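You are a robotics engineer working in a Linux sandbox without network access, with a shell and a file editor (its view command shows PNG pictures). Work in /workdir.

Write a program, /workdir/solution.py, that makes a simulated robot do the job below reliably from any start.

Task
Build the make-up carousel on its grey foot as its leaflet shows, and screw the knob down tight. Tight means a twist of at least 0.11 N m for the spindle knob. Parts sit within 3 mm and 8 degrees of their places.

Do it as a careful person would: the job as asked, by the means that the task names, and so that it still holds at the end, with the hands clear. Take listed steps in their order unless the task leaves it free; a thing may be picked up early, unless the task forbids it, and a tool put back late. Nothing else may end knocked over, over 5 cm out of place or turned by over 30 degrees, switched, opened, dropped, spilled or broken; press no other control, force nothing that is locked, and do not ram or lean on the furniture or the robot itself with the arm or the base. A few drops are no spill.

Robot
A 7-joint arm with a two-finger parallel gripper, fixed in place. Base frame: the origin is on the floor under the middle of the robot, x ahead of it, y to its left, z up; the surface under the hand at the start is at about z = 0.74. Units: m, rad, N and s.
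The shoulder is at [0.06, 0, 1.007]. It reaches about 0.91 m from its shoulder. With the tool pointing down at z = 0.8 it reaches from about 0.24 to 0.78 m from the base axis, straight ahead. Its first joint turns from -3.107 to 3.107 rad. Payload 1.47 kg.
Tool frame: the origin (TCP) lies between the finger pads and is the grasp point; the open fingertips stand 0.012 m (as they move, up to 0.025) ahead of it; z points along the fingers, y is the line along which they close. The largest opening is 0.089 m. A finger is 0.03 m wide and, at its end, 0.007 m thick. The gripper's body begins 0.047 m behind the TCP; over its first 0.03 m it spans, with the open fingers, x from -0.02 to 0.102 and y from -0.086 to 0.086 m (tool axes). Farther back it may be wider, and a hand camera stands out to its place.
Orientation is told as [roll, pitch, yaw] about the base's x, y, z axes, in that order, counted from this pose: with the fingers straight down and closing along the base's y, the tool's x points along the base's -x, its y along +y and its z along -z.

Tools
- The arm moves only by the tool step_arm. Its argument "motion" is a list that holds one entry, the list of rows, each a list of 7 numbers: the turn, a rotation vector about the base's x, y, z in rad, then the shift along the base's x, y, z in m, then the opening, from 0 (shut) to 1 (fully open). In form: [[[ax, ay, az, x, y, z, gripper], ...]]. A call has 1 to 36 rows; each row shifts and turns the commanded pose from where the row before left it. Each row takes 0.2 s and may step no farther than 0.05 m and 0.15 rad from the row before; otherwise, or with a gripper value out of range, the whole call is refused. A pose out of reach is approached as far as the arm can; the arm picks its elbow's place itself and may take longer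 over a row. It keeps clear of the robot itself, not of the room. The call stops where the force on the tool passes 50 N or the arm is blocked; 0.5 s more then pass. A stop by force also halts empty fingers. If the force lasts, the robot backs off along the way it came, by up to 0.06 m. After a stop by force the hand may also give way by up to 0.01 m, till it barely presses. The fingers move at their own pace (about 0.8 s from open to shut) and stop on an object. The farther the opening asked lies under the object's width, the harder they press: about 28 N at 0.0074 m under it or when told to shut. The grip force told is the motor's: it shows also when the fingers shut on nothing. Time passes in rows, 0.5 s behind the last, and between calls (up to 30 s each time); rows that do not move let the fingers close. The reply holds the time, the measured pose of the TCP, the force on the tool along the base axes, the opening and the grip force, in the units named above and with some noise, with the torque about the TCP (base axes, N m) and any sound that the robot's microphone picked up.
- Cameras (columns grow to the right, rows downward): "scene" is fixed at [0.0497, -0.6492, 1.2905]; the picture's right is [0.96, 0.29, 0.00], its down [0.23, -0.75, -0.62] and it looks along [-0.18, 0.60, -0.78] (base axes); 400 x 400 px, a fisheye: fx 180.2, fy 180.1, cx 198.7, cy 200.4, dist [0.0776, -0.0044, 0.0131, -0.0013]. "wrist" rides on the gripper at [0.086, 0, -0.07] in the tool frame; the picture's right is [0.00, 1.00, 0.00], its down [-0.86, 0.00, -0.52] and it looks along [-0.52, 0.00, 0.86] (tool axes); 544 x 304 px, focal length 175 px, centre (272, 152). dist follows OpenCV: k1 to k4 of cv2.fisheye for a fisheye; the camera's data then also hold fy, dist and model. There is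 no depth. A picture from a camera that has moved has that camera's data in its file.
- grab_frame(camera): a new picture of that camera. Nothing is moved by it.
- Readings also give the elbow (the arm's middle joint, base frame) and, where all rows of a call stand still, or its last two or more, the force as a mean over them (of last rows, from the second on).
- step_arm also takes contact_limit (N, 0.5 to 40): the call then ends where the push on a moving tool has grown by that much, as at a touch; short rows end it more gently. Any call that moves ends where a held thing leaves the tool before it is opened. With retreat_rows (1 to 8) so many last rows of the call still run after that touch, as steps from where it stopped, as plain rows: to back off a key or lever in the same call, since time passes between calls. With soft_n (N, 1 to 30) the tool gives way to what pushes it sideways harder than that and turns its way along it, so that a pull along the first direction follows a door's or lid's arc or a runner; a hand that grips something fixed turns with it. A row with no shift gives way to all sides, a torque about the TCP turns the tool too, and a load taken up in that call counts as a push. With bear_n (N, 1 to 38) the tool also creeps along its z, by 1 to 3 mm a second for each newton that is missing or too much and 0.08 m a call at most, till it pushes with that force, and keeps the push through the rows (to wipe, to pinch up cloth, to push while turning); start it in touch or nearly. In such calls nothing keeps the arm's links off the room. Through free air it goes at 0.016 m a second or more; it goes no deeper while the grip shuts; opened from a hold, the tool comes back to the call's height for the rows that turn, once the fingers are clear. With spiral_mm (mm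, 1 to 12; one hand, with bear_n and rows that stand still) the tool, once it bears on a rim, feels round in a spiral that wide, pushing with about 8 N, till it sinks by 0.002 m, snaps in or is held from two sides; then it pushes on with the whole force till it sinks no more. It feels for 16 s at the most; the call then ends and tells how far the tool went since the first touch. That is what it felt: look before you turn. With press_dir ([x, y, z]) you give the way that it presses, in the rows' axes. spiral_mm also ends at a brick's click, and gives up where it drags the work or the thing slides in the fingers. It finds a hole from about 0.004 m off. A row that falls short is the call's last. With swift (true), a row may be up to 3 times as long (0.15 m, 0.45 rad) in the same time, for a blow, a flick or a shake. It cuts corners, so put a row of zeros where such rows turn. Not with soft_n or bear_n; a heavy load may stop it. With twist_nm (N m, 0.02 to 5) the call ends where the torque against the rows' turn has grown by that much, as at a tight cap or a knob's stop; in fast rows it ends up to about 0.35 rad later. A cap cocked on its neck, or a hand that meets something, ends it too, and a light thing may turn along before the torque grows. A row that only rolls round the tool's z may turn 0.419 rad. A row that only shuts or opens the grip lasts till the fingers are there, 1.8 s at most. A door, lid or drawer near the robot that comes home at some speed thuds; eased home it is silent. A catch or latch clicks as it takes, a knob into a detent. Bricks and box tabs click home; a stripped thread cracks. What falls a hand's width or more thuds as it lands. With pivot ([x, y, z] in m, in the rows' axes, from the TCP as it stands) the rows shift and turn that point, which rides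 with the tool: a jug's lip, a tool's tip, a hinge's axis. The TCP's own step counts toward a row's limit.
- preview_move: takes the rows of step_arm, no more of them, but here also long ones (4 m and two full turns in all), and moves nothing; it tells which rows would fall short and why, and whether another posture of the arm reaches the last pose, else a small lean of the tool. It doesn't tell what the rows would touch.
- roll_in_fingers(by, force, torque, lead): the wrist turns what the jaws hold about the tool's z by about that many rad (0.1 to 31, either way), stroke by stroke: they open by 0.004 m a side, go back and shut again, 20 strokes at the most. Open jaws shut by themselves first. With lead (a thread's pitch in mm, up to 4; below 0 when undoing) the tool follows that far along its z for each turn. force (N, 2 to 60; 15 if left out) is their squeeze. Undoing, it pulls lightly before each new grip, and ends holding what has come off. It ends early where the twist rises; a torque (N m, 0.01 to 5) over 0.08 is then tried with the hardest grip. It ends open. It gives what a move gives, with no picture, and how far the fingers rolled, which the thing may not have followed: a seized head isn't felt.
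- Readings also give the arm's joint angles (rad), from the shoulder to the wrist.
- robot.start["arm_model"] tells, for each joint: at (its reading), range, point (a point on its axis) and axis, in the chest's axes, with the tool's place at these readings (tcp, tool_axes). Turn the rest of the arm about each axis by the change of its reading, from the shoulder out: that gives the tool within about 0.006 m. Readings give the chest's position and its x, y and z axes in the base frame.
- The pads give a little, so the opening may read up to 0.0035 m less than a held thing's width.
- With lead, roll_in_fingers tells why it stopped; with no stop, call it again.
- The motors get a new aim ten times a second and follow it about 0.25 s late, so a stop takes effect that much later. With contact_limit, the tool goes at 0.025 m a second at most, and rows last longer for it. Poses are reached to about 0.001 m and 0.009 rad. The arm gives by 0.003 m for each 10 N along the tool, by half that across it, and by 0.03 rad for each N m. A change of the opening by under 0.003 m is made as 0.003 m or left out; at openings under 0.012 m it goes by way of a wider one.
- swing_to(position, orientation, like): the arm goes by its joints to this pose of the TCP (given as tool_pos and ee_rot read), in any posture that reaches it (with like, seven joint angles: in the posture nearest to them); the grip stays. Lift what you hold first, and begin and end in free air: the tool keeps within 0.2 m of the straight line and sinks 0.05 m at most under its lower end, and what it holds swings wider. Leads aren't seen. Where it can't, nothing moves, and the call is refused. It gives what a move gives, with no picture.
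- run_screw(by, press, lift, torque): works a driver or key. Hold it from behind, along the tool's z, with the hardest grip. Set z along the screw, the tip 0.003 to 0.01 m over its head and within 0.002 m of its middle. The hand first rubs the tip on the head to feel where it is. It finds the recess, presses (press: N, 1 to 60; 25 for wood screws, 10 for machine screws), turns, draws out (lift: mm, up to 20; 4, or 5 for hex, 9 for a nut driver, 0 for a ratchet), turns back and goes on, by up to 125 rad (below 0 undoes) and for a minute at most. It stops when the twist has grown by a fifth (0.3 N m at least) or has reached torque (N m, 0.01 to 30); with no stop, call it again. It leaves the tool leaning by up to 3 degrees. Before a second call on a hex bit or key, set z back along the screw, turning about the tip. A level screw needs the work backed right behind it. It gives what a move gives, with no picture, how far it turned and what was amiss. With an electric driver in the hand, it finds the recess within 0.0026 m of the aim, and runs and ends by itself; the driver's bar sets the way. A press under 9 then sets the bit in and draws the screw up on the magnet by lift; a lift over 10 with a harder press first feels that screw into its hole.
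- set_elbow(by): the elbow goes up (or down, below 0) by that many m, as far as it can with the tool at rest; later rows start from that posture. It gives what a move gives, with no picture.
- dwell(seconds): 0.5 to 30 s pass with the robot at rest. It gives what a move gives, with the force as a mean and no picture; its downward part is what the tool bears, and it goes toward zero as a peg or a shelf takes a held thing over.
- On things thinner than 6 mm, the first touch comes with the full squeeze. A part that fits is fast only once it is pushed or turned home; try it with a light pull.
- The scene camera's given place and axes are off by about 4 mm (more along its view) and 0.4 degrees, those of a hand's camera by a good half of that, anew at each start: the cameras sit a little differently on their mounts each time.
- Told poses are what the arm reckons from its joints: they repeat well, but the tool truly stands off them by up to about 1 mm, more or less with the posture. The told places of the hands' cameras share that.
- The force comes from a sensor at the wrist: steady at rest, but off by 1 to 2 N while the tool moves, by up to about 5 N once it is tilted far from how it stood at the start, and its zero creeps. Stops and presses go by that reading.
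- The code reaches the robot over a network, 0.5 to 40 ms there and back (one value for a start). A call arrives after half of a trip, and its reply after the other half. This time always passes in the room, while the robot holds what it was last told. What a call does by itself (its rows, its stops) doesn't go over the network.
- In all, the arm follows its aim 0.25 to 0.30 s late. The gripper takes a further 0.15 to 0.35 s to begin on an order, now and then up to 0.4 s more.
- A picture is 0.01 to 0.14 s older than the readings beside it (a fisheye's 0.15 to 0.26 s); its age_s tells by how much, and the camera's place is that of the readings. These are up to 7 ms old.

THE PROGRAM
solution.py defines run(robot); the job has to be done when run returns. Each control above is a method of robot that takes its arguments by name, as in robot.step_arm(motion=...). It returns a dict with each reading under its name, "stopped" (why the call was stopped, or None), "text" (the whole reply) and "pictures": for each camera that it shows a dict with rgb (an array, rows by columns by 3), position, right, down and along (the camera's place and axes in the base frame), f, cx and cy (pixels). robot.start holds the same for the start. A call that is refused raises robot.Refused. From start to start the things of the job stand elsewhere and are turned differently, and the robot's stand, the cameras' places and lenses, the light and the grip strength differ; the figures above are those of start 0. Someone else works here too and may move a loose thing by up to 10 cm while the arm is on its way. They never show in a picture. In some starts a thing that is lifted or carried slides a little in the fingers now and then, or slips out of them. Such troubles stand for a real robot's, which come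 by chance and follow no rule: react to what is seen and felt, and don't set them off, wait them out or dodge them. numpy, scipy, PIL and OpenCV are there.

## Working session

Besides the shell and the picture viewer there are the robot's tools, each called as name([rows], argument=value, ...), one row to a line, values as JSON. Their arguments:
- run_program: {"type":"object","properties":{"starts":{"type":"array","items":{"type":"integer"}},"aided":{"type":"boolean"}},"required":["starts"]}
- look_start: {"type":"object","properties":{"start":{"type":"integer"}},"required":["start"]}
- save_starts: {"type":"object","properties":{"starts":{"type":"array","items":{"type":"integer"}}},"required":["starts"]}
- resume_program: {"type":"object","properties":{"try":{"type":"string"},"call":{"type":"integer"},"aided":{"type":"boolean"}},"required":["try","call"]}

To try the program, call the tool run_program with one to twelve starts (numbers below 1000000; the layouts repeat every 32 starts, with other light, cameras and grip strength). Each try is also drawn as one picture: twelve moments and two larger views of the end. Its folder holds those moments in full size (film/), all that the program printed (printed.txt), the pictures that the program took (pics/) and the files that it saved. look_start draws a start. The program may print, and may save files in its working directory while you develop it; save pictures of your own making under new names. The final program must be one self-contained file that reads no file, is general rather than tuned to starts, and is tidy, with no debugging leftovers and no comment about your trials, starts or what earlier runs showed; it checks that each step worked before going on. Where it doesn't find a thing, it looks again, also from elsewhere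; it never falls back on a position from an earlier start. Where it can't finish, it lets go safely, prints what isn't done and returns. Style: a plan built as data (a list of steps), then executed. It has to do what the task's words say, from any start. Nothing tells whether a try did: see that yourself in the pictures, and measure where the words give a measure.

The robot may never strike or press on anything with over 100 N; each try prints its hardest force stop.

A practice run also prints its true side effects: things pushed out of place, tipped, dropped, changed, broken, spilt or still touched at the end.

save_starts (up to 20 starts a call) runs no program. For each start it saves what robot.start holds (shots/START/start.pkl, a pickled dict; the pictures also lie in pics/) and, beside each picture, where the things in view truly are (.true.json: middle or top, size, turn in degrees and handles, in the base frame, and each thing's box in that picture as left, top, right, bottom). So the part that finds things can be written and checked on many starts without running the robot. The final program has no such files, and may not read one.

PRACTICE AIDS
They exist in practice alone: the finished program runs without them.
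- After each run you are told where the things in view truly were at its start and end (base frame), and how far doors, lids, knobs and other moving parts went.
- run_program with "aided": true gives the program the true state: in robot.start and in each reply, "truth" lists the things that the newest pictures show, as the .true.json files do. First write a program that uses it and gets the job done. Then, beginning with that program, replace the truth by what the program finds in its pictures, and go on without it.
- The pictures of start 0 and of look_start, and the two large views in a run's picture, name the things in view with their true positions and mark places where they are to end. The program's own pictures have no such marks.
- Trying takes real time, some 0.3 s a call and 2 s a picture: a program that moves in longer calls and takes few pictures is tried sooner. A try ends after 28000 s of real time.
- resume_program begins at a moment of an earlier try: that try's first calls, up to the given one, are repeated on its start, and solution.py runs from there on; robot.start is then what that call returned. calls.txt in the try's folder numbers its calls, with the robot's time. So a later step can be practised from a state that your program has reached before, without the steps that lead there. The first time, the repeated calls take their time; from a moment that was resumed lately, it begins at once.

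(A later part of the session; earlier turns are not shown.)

```bash
cd /workdir && cat src/e_scene.py src/f1_grasp.py src/f2_scene.py
```

```text
# ---------------------------------------------------------------- finding things on the table

RACK_FLOOR, RACK_TOP, RIM = 5.0, 16.0, 8.0


class Grid:
    """Square cells over a piece of the table."""

    def __init__(self, middle, half, cell):
        self.cell, self.count = cell, 2 * int(half / cell) + 1
        self.corner = np.array(middle[:2], float) - cell * (self.count // 2)
        self.places = self.corner + cell * np.stack(np.meshgrid(*[np.arange(self.count)] * 2), -1)

    def cells(self, points):
        column, row = np.moveaxis(np.clip(np.round((points[..., :2] - self.corner) / self.cell).astype(int), 0, self.count - 1), -1, 0)
        return row, column

    def distances(self, point):
        return np.linalg.norm(self.places - point[:2], axis=-1)

    def best(self, score):
        return self.places.reshape(-1, 2)[score.argmax()]

    def lay(self, view, image, height):
        """The image as it lies on the level plane that high over the table."""
        plane = np.c_[[self.cell, 0, 0], [0, self.cell, 0], np.r_[self.corner, TABLE + height] - view.pose.p]
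        local = view.pose.R.T @ plane
        lens = np.array([[view.focal, 0, view.centre[0]], [0, view.focal, view.centre[1]], [0, 0, 1]])
        laid = cv2.warpPerspective(image.astype(np.float32), lens @ local, (self.count,) * 2, flags=cv2.INTER_LINEAR | cv2.WARP_INVERSE_MAP)
        steps = np.arange(self.count)
        return laid * (local[2, 0] * steps + local[2, 1] * steps[:, None] + local[2, 2] > 1)

    def agreed(self, views, test, height):
        """How much the views agree on a colour that passes the test at that height; near and steep views count most."""
        total = weight = 0.0
        for view in views:
            drop = max(view.pose.p[2] - TABLE - height, 1.0)
            share = self.lay(view, view.clear, height) * drop / np.hypot(self.distances(view.pose.p), drop) ** 3 * 400 ** 2
            total, weight = total + share * self.lay(view, view.image(test), height), weight + share
        return (total / (weight + 0.15)).astype(np.float32)

    def mean_over(self, values, region):
        """The mean of values over a region about each cell; the region is a test of x and y."""
        x, y = np.meshgrid(*[self.cell * np.arange(-int(110 / self.cell), int(110 / self.cell) + 1)] * 2)
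        kernel = region(x, y).astype(np.float32)
        rim = min(np.flatnonzero(kernel.any(0) | kernel.any(1))[0], len(kernel) - 1 - np.flatnonzero(kernel.any(0) | kernel.any(1))[-1])
        kernel = kernel[rim:len(kernel) - rim, rim:len(kernel) - rim]
        return cv2.filter2D(values, -1, kernel / kernel.sum())


def band(inner, outer, sector=None):
    def region(x, y):
        inside = (np.hypot(x, y) >= inner) & (np.hypot(x, y) <= outer)
        return inside if sector is None else inside & (np.abs(wrap(np.arctan2(y, x) - sector * np.pi / 4)) < 0.5)
    return region


def strip(yaw, x0, x1, y0, y1):
    def region(x, y):
        along, across = x * np.cos(yaw) + y * np.sin(yaw), y * np.cos(yaw) - x * np.sin(yaw)
        return (along >= x0) & (along <= x1) & (across >= y0) & (across <= y1)
    return region


# For each round part: its material, the height of its face, the ring that shows the material and the ring that does not.
FACES = {
    FOOT: (Colour.grey, 12, (0, 64), (76, 88)), DISH: (Colour.green, 12, (0, 80), (92, 102)), DECK: (Colour.green, 10, (0, 66), (76, 84)),
    CUP: (Colour.pink, 45, (0, 18), (25, 32)), COLUMN: (Colour.white, 86, (7, 18), (24, 31)), COLLAR: (Colour.black, 10, (6, 13), (18, 25)),
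    KNOB: (Colour.brass, 25, (0, 12), (20, 27)), BALL: (Colour.steel, 11, (0, 5.5), (11, 17))}


def likeness(grid, views, shape, table, lift=0.0):
    """For each cell, how much the views look as if the shape stood there (lift above the table), and with which yaw."""
    if shape is DIVIDER:
        white, rack = grid.agreed(views, Colour.white, 65), grid.agreed(views, Colour.brown, RACK_TOP)
        yaws = np.arange(32) * np.pi / 16
        scores = [grid.mean_over(white, strip(yaw, -34, 8, -2.5, 2.5))
                  - np.maximum(grid.mean_over(white, strip(yaw, -34, 8, 8, 16)), grid.mean_over(white, strip(yaw, -34, 8, -16, -8)))
                  - 0.3 * grid.mean_over(white, strip(yaw, -54, -40, -3, 3)) for yaw in yaws]
        scores = [score * step(grid.mean_over(rack, strip(yaw, -40, 40, -18, 18)), 0.0, 0.25) for score, yaw in zip(scores, yaws)]
        return np.max(scores, 0), yaws[np.argmax(scores, 0)]
    material, height, inner, outer = FACES[shape]
    face, wood = grid.agreed(views, material, height + lift) * table, grid.agreed(views, Colour.wood, 0) * table
    round_it = np.sort([grid.mean_over(face, band(*outer, sector)) for sector in range(8)], 0)
    score = grid.mean_over(face, band(*inner)) - (round_it[-2:] if shape is BALL else round_it[-5:]).mean(0)
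    about = band(shape.radius + 6, shape.radius + 36)
    in_the_open = step(grid.mean_over(wood, about) / (grid.mean_over(table, about) + 0.01), 0.1, 0.35)
    return score * in_the_open * grid.mean_over(table, band(0, 9)) ** 2, np.zeros(score.shape)


def disc(radius):
    return cv2.getStructuringElement(cv2.MORPH_ELLIPSE, (2 * radius + 1,) * 2)


def table_top(grid, views):
    """The cells of the table: the rectangle about the largest stretch of wood, less its rim."""
    patches, count = ndimage.label(ndimage.binary_opening(grid.agreed(views, Colour.wood, 0) > 0.5, np.ones((3, 3))))
    table = np.zeros(patches.shape, np.uint8)
    if count:
        largest = patches == 1 + np.bincount(patches.ravel())[1:].argmax()
        outline = cv2.boxPoints(cv2.minAreaRect(np.argwhere(largest)[:, ::-1].astype(np.float32)))
        cv2.fillConvexPoly(table, np.round(outline).astype(np.int32), 1)
    return cv2.erode(table, disc(round(RIM / grid.cell))).astype(np.float32)


def obstacle_heights(grid, views):
    """For each cell, the lowest height at which the views see past it, to the table or to a low wooden block."""
    heights = np.full((grid.count,) * 2, 300.0, np.float32)
    for level in (280, 250, 220, 200, 180, 160, 140, 120, 100, 85, 70, 55, 45, 35, 25, RACK_TOP):
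        past = [(np.maximum(view.image(Colour.wood), view.image(Colour.brown)) > 0.5) * view.clear for view in views]
        heights[sum(grid.lay(view, image, level) for view, image in zip(views, past)) > 1.5] = level
    heights[(grid.agreed(views, Colour.wood, 0) > 0.5) & (grid.agreed(views, Colour.brown, RACK_TOP) < 0.3)] = 0
    return heights


# ---------------------------------------------------------------- choosing poses for the hand

class Grip(NamedTuple):
    width: float  # of what lies between the pads
    play: float  # how much wider the jaws stand on the way in
    squeeze: float  # how much narrower they are told to shut
    level: float  # the height of the gripped spot on the part
    depth: float  # how far the fingertips reach below that spot
    rim: float = 0.0  # the radius of the wall, for parts that are taken by their wall


GRIPS = {
    BALL: Grip(16, 14, 9, 8, 6), DISH: Grip(3, 15, 3, 16, 9, 83.5), COLUMN: Grip(39, 18, 9, 73, 15),
    DIVIDER: Grip(4, 14, 4, 48, 12), DECK: Grip(3, 14, 3, 12, 5, 67.9), COLLAR: Grip(27.5, 16, 9, 6, 4.2),
    KNOB: Grip(29.6, 16, 9, 18, 8), CUP: Grip(38, 16, 9, 36, 11)}
HEADINGS = np.arange(24) * np.pi / 12
PITCHES = np.radians([0, -12, 12, -24, 24, -36, 36, -46, 46, -56])
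MARGINS, CRAMPED = (2, 4, 8, 12, 18), (np.inf, 8.0, 3.0, 1.0, 0.3, 0.0)
CARRY_HEIGHT, CLEARANCE = 175.0, 28.0


def grasps(thing, pitch):
    """The tool poses that take the thing with the fingers swung by pitch."""
    grip, sine = GRIPS[thing.shape], abs(np.sin(pitch))
    inset = min(15.0, grip.depth / max(2 * sine, 1e-6))
    pad = [np.sign(pitch) * (15 - inset), 0, fingertip(grip.width) - (grip.depth - inset * sine) / np.cos(pitch)]
    for heading in thing.pose.yaw + (HEADINGS[::12] if thing.shape is DIVIDER else HEADINGS):
        R = hand_axes(heading, pitch)
        for side in (-1, 1) if grip.rim else (0,):
            yield Pose(thing.pose(grip.level * UP) + side * grip.rim * R[:, 1] - R @ pad, R)


@lru_cache
def hand_points(*openings):
    blocks = {block for opening in openings for block in hand_blocks(opening)}
    return np.vstack([block_points(block, 5.0 if block[1][4] > -150 else 10.0) for block in blocks])


def forearm_points(pose):
    wrist = wrist_place(pose)
    along = unit(SHOULDER - wrist)
    across = unit(np.cross(along, UP))
    distance, angle = [values.reshape(-1, 1) for values in np.meshgrid(np.arange(-50, 250, 10.0), np.linspace(-1.5, 1.5, 17))]
    return wrist + distance * along + 62 * (np.sin(angle) * across - np.cos(angle) * UP)


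class Room:
    """How high all that stands on the table is, as it is and widened by each of the margins."""

    def __init__(self, grid, ground, things):
        self.grid, heights = grid, ground.copy()
        for thing in things:
            points = thing.pose(thing.shape.cloud)
            np.maximum.at(heights, grid.cells(points), points[:, 2] + 1 - TABLE)
        self.widened = [cv2.dilate(heights, disc(round(margin / grid.cell))) for margin in MARGINS]

    def gap(self, points):
        """By how many of the margins the points stay clear."""
        cells, above = self.grid.cells(points), points[:, 2] - TABLE
        return sum(bool((heights[cells] < above).all()) for heights in self.widened)

    def lifted(self, way, points, floor):
        """The way, raised till the points (in the tool's axes) pass well over everything and no lower than floor; it never dips."""
        needs = []
        for pose in way:
            moved = np.vstack([pose(points), forearm_points(pose)])
            needs.append(pose.p[2] + (np.maximum(self.widened[-1][self.grid.cells(moved)] + CLEARANCE, floor) + TABLE - moved[:, 2]).max())
        needs = ndimage.maximum_filter1d(needs, 3)
        needs[0], needs[-1] = max(needs[0], way[0].p[2]), max(needs[-1], way[-1].p[2])
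        heights = np.minimum(np.maximum.accumulate(needs), np.maximum.accumulate(needs[::-1])[::-1])
        return [pose.at_height(z) for pose, z in zip(way, heights)]

    def cost(self, pose, hand, top):
        """How awkward it is for the hand to come straight down to the pose from the height top."""
        spare, angle = min(spare_reach(pose), spare_reach(pose.at_height(top))), abs(twist(pose) - np.pi)
        if spare < 0 or angle > 2.95:
            return np.inf
        cramped = CRAMPED[self.gap(np.vstack([pose(hand), forearm_points(pose)]))]
        return cramped + 0.15 * angle + 3 * max(0.0, angle - 2.6) + 0.1 * max(0.0, 15 - spare)


# ---------------------------------------------------------------- what is known of the table

KIT = {DISH: 1, DECK: 1, CUP: 4, COLUMN: 1, DIVIDER: 4, COLLAR: 1, KNOB: 1, BALL: 6}
LIKELY = {FOOT: 0.6, DISH: 0.62, DECK: 0.35, CUP: 0.45, COLUMN: 0.42, DIVIDER: 0.3, COLLAR: 0.3, KNOB: 0.3, BALL: 0.25}


def yaw_turns(yaws):
    return [yaw * UP for yaw in yaws]


def nearest(views, point, count):
    shown = [view for view in views if view.shows(view.project(point[None])[0]).all()] or views
    return sorted(shown, key=lambda view: apart(view.pose.p, point))[:count]


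class Scene:
    def __init__(self):
        self.carousel = None  # the pose of the foot; once the column is on, it turns with the column
        self.built = [Thing(FOOT, Pose())]  # in the carousel's axes
        self.loose, self.mistakes = [], []
        self.grid = self.table = self.ground = None

    def has(self, shape):
        return sum(thing.shape is shape for thing in self.built)

    def placed(self):
        """The parts of the carousel that may show."""
        return [thing.carried_by(self.carousel) for thing in self.built if thing.shape is not BALL or not self.has(DISH)]

    def things(self):
        return self.loose + self.placed()

    def missing(self, shape):
        return KIT[shape] - sum(thing.shape is shape for thing in self.loose + self.built)

    def neighbours(self, thing):
        """What may hide edges of a thing or show beside them."""
        return [other for other in self.things() if other is not thing and apart(other.pose.p, thing.pose.p) < 130]

    def room(self, but=None, more=()):
        return Room(self.grid, self.ground, [thing for thing in self.things() if thing is not but] + list(more))

    def on_table(self, grid):
        return self.table[self.grid.cells(grid.places)]

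    def hidden(self, thing, view):
        """Whether other things stand between the camera and much of the thing."""
        offsets = thing.pose(thing.shape.cloud[::1 + len(thing.shape.cloud) // 100]) - view.pose.p
        met = [depths(view.pose.p, unit(offsets), other) < np.linalg.norm(offsets, axis=1) for other in self.neighbours(thing)]
        return bool(met) and np.any(met, 0).mean() > (0.25 if thing.shape is BALL else 0.6)

    def gone(self, thing, view):
        """Whether the view shows the bare table where the thing should be."""
        wood = view.share(thing, Colour.wood)
        if wood is None:
            return False
        if thing.shape in (FOOT, DISH, DECK, CUP):
            return wood > 0.27
        return wood - 4 * view.share(thing, MAY_BE[thing.shape.material]) > 0.5

    def moved(self, views):
        """The things that one of the views misses."""
        return [thing for thing in self.loose + self.placed()[:1] if any(self.gone(thing, view) for view in views)]

    def update(self, views):
        """Takes the table, the carousel, the loose parts and all else that is in the way from views of the whole table."""
        coarse, self.grid = Grid(self.carousel.p, 720, 4.0), Grid(self.carousel.p, 720, 2.0)
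        cells = coarse.cells(self.grid.places)
        self.table = table_top(coarse, views)[cells]
        heights = obstacle_heights(coarse, views)[cells] * self.table
        self.loose = [thing for thing in self.loose if not any(self.gone(thing, view) for view in views)]
        self.find_carousel(views)
        self.find_parts(views, cv2.erode(heights, disc(6)) < 200)
        for thing in self.things():
            spread = self.grid.distances(thing.pose.p) < thing.shape.radius + 10
            heights[spread] = np.minimum(heights[spread], RACK_TOP if thing.shape is DIVIDER else 0)
        self.ground = cv2.morphologyEx(cv2.morphologyEx(heights, cv2.MORPH_CLOSE, disc(4)), cv2.MORPH_OPEN, disc(2))

    def find_carousel(self, views, others=()):
        """Looks for the carousel about its last place, by the colour of its uppermost plate and then by its edges."""
        plate, before = [thing for thing in self.built if thing.shape in (FOOT, DISH, DECK)][-1], self.carousel
        grid, views = Grid(before.p, 250, 2.5), nearest(views, before.p, 4)
        score = likeness(grid, views, plate.shape, self.on_table(grid), plate.pose.p[2])[0] * (grid.distances(before.p) < 125)
        found = []
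        for start, span, yaws in ((before, 5, 0.06 * np.arange(-2, 3)), (standing(grid.best(score), before.yaw), 12, 0.07 * np.arange(-8, 9))):
            self.carousel = start
            found.append((self.fit_carousel(views, span, yaws, others), self.carousel))
        self.carousel = max(found, key=lambda option: option[0])[1]

    def fit_carousel(self, views, span, yaws, others=()):
        """Brings the carousel's pose up to date; tells what share of its edges the views confirm."""
        self.carousel = search(views, self.placed(), span, yaw_turns(yaws), others) @ self.carousel
        (move,), (support,) = fit(views, [self.placed()], (2, 2, 1e-3, 1e-5, 1e-5, 0.05), others, REACHES[2:])
        self.carousel = move @ self.carousel
        return support

    def find_parts(self, views, allowed):
        grid = Grid(self.carousel.p, 720, 2.5)
        allowed = allowed[self.grid.cells(grid.places)] * (grid.distances(SHOULDER) < 930)
        for shape in filter(self.missing, KIT):
            score, yaws = likeness(grid, views, shape, self.on_table(grid))
            new = []
            for _ in range(self.missing(shape)):
                free = self.unclaimed(grid, score * allowed, shape)
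                if free.max() > LIKELY[shape]:
                    new.append(Thing(shape, standing(grid.best(free), yaws.flat[free.argmax()], TABLE + RACK_FLOOR * (shape is DIVIDER))))
                    self.loose.append(new[-1])
            way = sum(thing.pose.R[:, 0] for thing in new)
            for thing in new if shape is not BALL else ():
                span, yaws_to_try = 9, np.arange(15) * np.pi / 30 if shape.order == 4 else (0, -0.1, 0.1)[:1 + 2 * shape.order]
                if shape is DIVIDER and thing.pose.R[:, 0] @ way < 0:  # all stand the same way round in their rack
                    thing.pose, span = thing.pose @ Pose(R=spin(np.pi)), 28
                thing.pose = self.fitted(thing, nearest(views, thing.pose.p, 4), span, yaws_to_try)[0]

    def unclaimed(self, grid, score, shape):
        """The score without the places that other things take up, and lowered where it has misled before."""
        score = score.copy()
        for thing in self.things():
            sizes = [14 if kind is DIVIDER else kind.radius - 2 for kind in (shape, thing.shape)]
            score[grid.distances(thing.pose.p) < sum(sizes)] = 0
        for thing in self.mistakes:
            score[grid.distances(thing.pose.p) < 12] *= 0.6 if thing.shape is shape else 1
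        return score

    def fitted(self, thing, views, span, yaws=(0,)):
        """The thing's pose within span of where it was, and how well the views confirm it."""
        if thing.shape is BALL:
            grid = Grid(thing.pose.p, 60, 1.0)
            score = likeness(grid, views, BALL, self.on_table(grid))[0] * (grid.distances(thing.pose.p) < span + 3)
            return standing(grid.best(score), thing.pose.yaw), 0.7 * score.max()
        others = self.neighbours(thing)
        thing = thing.carried_by(search(views, [thing], span, yaw_turns(yaws), others))
        (move,), (support,) = fit(views, [[thing]], others=others, reaches=REACHES[2:])
        return move @ thing.pose, support

    def free_places(self, shape, near):
        """Places on the open table, well within reach and away from the carousel, the roomiest first."""
        grid, free = self.grid, (self.ground < 5) * self.table
        for thing in self.things():
            free[grid.distances(thing.pose.p) < thing.shape.radius] = 0
        space = cv2.distanceTransform(np.uint8(free), cv2.DIST_L2, 3) * grid.cell - shape.radius
        merit = (np.minimum(space, 70) - 0.03 * grid.distances(near) - 0.5 * np.maximum(0, np.abs(grid.distances(SHOULDER) - 470) - 150)
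                 - np.maximum(0, 190 + shape.radius - grid.distances(self.carousel.p)) - 1e3 * (space < 10))
        for _ in range(8):
            place = grid.best(merit)
            merit[grid.distances(place) < 40] = -np.inf
            yield place
```

```bash
cd /workdir && sed -n 1,260p src/g_build.py
```

```text
# ---------------------------------------------------------------- the builder

SURVEY_HEIGHT = 1070.0
THREAD_PITCH = 1.25
CARRY_STRIDE = 22.0
CONFIRMED = 0.14  # the least share of a thing's edges that a picture must show


def same_shape_turns(shape):
    return HEADINGS[::24 // shape.order] if shape.order else HEADINGS


class Builder:
    def __init__(self, robot):
        self.robot, self.arm, self.scene = robot, Arm(robot), Scene()
        self.held = None  # in the tool's axes
        self.surveys = 0
        self.camera = Camera(self.picture())

    def note(self, *what):
        pass

    # -------- looking

    def picture(self):
        return {**self.arm.reply, "pictures": self.robot.grab_frame(camera="wrist")["pictures"]}

    def look(self):
        return View(self.picture(), self.camera)

    def in_hand(self):
        return [self.held.carried_by(self.arm.pose)] if self.held else []

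    def overview(self, radius, side):
        arm = self.arm
        if arm.aim.p[2] < SURVEY_HEIGHT - 20:
            arm.follow(line(arm.aim, arm.aim.at_height(SURVEY_HEIGHT)))
        for farther in (0, 50, 100):
            lean = np.interp(radius + farther, (380, 580), (0.15, 0.4))
            if arm.swing(polar(radius + farther, side, SURVEY_HEIGHT, hand_axes(side + np.pi, -lean))):
                break
        arm.rest()
        picture = self.picture()
        self.camera.learn_wood(picture["pictures"]["wrist"]["rgb"])
        return picture

    def find_foot(self, step):
        """Looks to one side after the other till the foot shows."""
        first, pictures, grid = azimuth(self.arm.pose.p), [], Grid(SHOULDER, 900, 4.0)
        for radius in (380, 520):
            for side in first + np.radians([0, 30, 60, -30, -60, 90, 120, -90]):
                pictures.append(self.overview(radius, np.clip(side, -2.6, 2.6)))
                score, _ = likeness(grid, [View(picture, self.camera) for picture in pictures], FOOT, np.ones((grid.count,) * 2, np.float32))
                if score.max() > LIKELY[FOOT]:
                    self.scene.carousel = standing(grid.best(score))
                    return
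        raise Trouble("the foot is not to be seen")

    def survey(self):
        """Looks over the table, each time from other places, for the parts and for what is in the way."""
        self.arm.jaws = FULL_OPENING
        middle, wider = azimuth(self.scene.carousel.p) + np.radians((0, 11, -11)[self.surveys % 3]), 1 + 0.15 * (self.surveys % 4 > 1)
        places = [(380, side) for side in (50, 20, -10, -40, -70)] + [(580, side) for side in (-60, -42, -24, -6, 12, 30)]
        pictures = [self.overview(radius, middle + wider * np.radians(side)) for radius, side in places]
        views = [View(picture, self.camera) for picture in pictures]
        if not self.surveys:
            fit(views, [], reaches=(7, 6, 5, 4, 3, 2, 1.5), camera_slack=(3, 3, 3, 1e-6, 1e-6, 1e-6))
        self.surveys += 1
        self.scene.update(views)
        self.note("surveyed", views)
        return views

    def take_stock(self, step):
        """Finds all parts, then learns from the foot, the dish and the deck how the camera sits on its mount."""
        scene, views = self.scene, self.survey()
        if scene.moved(views) or any(map(scene.missing, KIT)):
            views = self.survey()
        close = []
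        for angle in (np.pi, np.pi / 3, 5 * np.pi / 3):
            self.travel(Pose(scene.carousel.p + 190 * UP, hand_axes(azimuth(scene.carousel.p) + angle)))
            close.append(self.look())
            self.check_scene(close[-1])
        if scene.fit_carousel(close, 10, np.arange(12) * np.pi / 36) < CONFIRMED:
            raise Trouble("the foot does not show clearly")
        large = [[Thing(thing.shape, scene.fitted(thing, views, 6)[0])] for thing in scene.loose if thing.shape in (DISH, DECK)]
        (move, *_), support = fit(views + close, [scene.placed()] + large, (3, 3, 0.5, 1e-5, 1e-5, 0.05), reaches=(3, 3, 2.5, 2.5, *REACHES[2:]),
                                  camera_slack=(2.5, 2.5, 2.5, 0.005, 0.005, 0.005))
        scene.carousel = (move @ scene.carousel).at_height(TABLE)
        self.note("carousel", scene.carousel, support[0])

    def check_scene(self, view):
        for thing in self.scene.moved([view]):
            raise Trouble(f"the {thing.shape.name} is not where it was")

    def sight(self, thing, views, span):
        """Measures anew where a loose thing is."""
        scene = self.scene
        if scene.hidden(thing, views[-1]):
            return
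        pose, support = scene.fitted(thing, views if thing.shape is DIVIDER else views[-1:], span, (0, -0.1, 0.1) if thing.shape.order and span > 4 else (0,))
        self.note("sight", Thing(thing.shape, pose), support)
        if support < CONFIRMED or scene.gone(Thing(thing.shape, pose), views[-1]):
            scene.loose.remove(thing)
            scene.mistakes.append(thing)
            raise Trouble(f"the {thing.shape.name} is not where it was")
        thing.pose = pose
        self.check_scene(views[-1])

    def measure_carousel(self, view):
        scene, before = self.scene, self.scene.carousel
        support = scene.fit_carousel([view], 3, 0.06 * np.arange(-2, 3), self.in_hand())
        self.note("carousel", scene.carousel, support)
        if support < CONFIRMED or scene.gone(scene.placed()[0], view):
            scene.carousel = before
            raise Trouble("the carousel is not where it was")

    # -------- moving

    def carried_points(self):
        hand = hand_points(self.arm.jaws)
        return np.vstack([hand, self.held.pose(self.held.shape.cloud[::3])]) if self.held else hand

    def travel(self, goal):
        """Up, over and down to the goal; a part is carried gently and no higher than the way asks for."""
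        arm, room, points = self.arm, self.scene.room(), self.carried_points()
        for pull in (None, 0, 100):
            corners = [arm.aim, goal]
            if pull is not None:
                radius = max(260.0, min(apart(pose.p, SHOULDER) for pose in corners) - pull)
                corners[1:1] = [polar(radius, azimuth(pose.p), pose.p[2], pose.R) for pose in corners]
            way = [arm.aim] + arc(arm.aim, corners[1], arm.twist)
            for here, there in zip(corners[1:], corners[2:]):
                way += arc(here, there, twist(here))
            way = room.lifted(way, points, 0.0 if self.held else CARRY_HEIGHT)
            if all(spare_reach(pose) > -6 for pose in way[1:-1]):
                arm.go_straight(way[0])
                arm.straighten()
                arm.go([pose for here, there in zip(way, way[1:]) for pose in line(here, there, CARRY_STRIDE if self.held else ROW_SHIFT)])
                arm.straighten()
                return arm.go_straight(goal)
        raise Trouble("there is no clear way")

    # -------- taking a part

    def seat_cost(self, room, held, seats):
        """The cheapest of the seats (poses of the part) for this hold: its cost and its number."""
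        grip = GRIPS[held.shape]
        hand, back = hand_points(grip.width, grip.width + 8), held.pose.inverse()
        costs = [room.cost(seat @ back, hand, TABLE + CARRY_HEIGHT + (seat @ back).p[2] - seat.p[2]) for seat in seats]
        return min(zip(costs, range(len(seats))))

    def best_grasp(self, things, seats=None, pitches=PITCHES, more=()):
        """The cheapest (cost, thing, tool pose) that takes one of the things and, with seats, also puts it there."""
        best, whole_room = (np.inf, None, None), self.scene.room()
        for thing in things:
            grip, room = GRIPS[thing.shape], self.scene.room(thing, more)
            hand = hand_points(grip.width, grip.width + grip.play)
            for pitch in pitches:
                tilted, known = 4 * abs(pitch) + 0.5 * (pitch != 0), {}
                if tilted >= best[0]:
                    break
                options = [(tilted + room.cost(tool, hand, tool.p[2] + CARRY_HEIGHT), tool) for tool in grasps(thing, pitch)]
                for cost, tool in sorted(options, key=lambda option: option[0]):
                    if cost >= best[0]:
                        break
                    if seats:
                        held = Thing(thing.shape, tool.inverse() @ thing.pose)
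                        key = tuple(np.round(np.r_[held.pose.p, held.pose.R[0] * thing.shape.order], 1))
                        if key not in known:
                            known[key] = self.seat_cost(whole_room, held, seats)[0]
                        cost += known[key]
                    if cost < best[0]:
                        best = (cost, thing, tool)
        return best

    def take(self, thing, tool):
        """Looks at the thing from high and from low, then grips it with the tool at about that pose and lifts it."""
        arm, scene, shape, grip = self.arm, self.scene, thing.shape, GRIPS[thing.shape]
        if tool is None:
            scene.loose.remove(thing)
            raise Trouble(f"the hand cannot get at the {shape.name}")
        arm.jaws, hold = grip.width + grip.play, thing.pose.inverse() @ tool
        aside = 60 * tool.R[:, 1] * np.sign(tool.R[:, 1] @ (scene.carousel.p - tool.p)) * (shape is DIVIDER)
        self.travel(tool.raised(130).shifted(aside))
        views = [self.look()]
        self.sight(thing, views, 6 if shape is DIVIDER else 10)
        above = (thing.pose @ hold).raised(shape.height - grip.level + grip.depth + 14)
        arm.go(line(arm.aim, above.at_height(arm.aim.p[2])) + line(above.at_height(arm.aim.p[2]), above))
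        views.append(self.look())
        self.sight(thing, views, 4)
        tool = thing.pose @ hold
        arm.go_straight(tool.at_height(arm.aim.p[2]))
        scene.loose.remove(thing)
        if not arm.feel(tool, 5.0, 3.0) and arm.pose.p[2] > tool.p[2] + 2.5:
            raise Trouble(f"something is in the way of the fingers at the {shape.name}")
        arm.set_jaws(grip.width - grip.squeeze)
        self.held = Thing(shape, arm.pose.inverse() @ thing.pose)
        self.held.pose.p[1] *= bool(grip.rim)
        self.check_opening()
        if shape is not BALL:
            self.measure_hold(self.look(), scene.neighbours(thing))
        arm.go_straight(arm.aim.raised(20), 7.0)
        self.check_opening()

    def measure_hold(self, view, others):
        """Finds where the closing fingers have pushed the part, which still stands where it stood."""
        gripped = self.held.carried_by(view.tool)
        slack = (0.3, 0.5, 1e-3, 1e-5, 1e-5, 0.01) if gripped.shape is DIVIDER else (2, 2, 1e-3, 1e-5, 1e-5, 0.05)
        if gripped.shape is not DIVIDER:
            gripped = gripped.carried_by(search([view], [gripped], 3, others=others))
        (move,), (support,) = fit([view], [[gripped]], slack, others, REACHES[2:], Pose(gripped.pose.p, spin(heading_and_lean(view.tool.R)[0])))
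        self.held = gripped.carried_by(view.tool.inverse() @ move)
        self.note("gripped", self.held, support)

    def holds(self):
        return self.arm.opening > 1.2 and -3.0 < self.arm.opening - GRIPS[self.held.shape].width < 3.5

    def check_opening(self):
        if not self.holds():
            raise Trouble(f"the {self.held.shape.name} is not in the fingers")

    def check_hold(self, view):
        """Follows the part where it has slid down in the fingers."""
        self.check_opening()
        if self.held.shape not in (BALL, DIVIDER):
            held, lifts = self.held.carried_by(view.tool), np.arange(-18, 4.1, 0.5)
            merits = height_merits(view, held, self.scene.placed(), lifts)
            lift = lifts[merits.argmax()]
            if abs(lift) > 2 and merits.max() > 1.1 * merits[np.abs(lifts) < 1.6].max():
                self.held = held.carried_by(view.tool.inverse() @ Pose(lift * UP))
            self.note("hold", self.held, lift, merits.max(), merits[np.abs(lifts) < 1.6].max())

    def let_go(self):
        self.arm.set_jaws(GRIPS[self.held.shape].width + 9)
        self.held = None
        self.arm.go_straight(self.arm.aim.raised(30), 10.0)

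    # -------- making room

    def set_down(self):
        """Stands the held part on a free spot of the table."""
        room, shape = self.scene.room(), self.held.shape
        choices = [[standing(place, yaw) for yaw in HEADINGS] for place in self.scene.free_places(shape, self.arm.pose.p)]
        options = [(self.seat_cost(room, self.held, seats), rank, seats) for rank, seats in enumerate(choices)]
        (cost, index), _, seats = min(options, key=lambda option: option[0][0] + 0.2 * option[1])
        if cost == np.inf:
            raise Trouble(f"there is no room to set the {shape.name} down")
        tool = seats[index] @ self.held.pose.inverse()
        self.travel(tool.raised(35))
        self.check_opening()
        self.arm.feel(tool.raised(-4), 4.0)
        self.let_go()
        self.scene.loose.append(Thing(shape, seats[index]))

    def set_aside(self, thing):
        self.take(thing, self.best_grasp([thing])[2])
        self.set_down()
```

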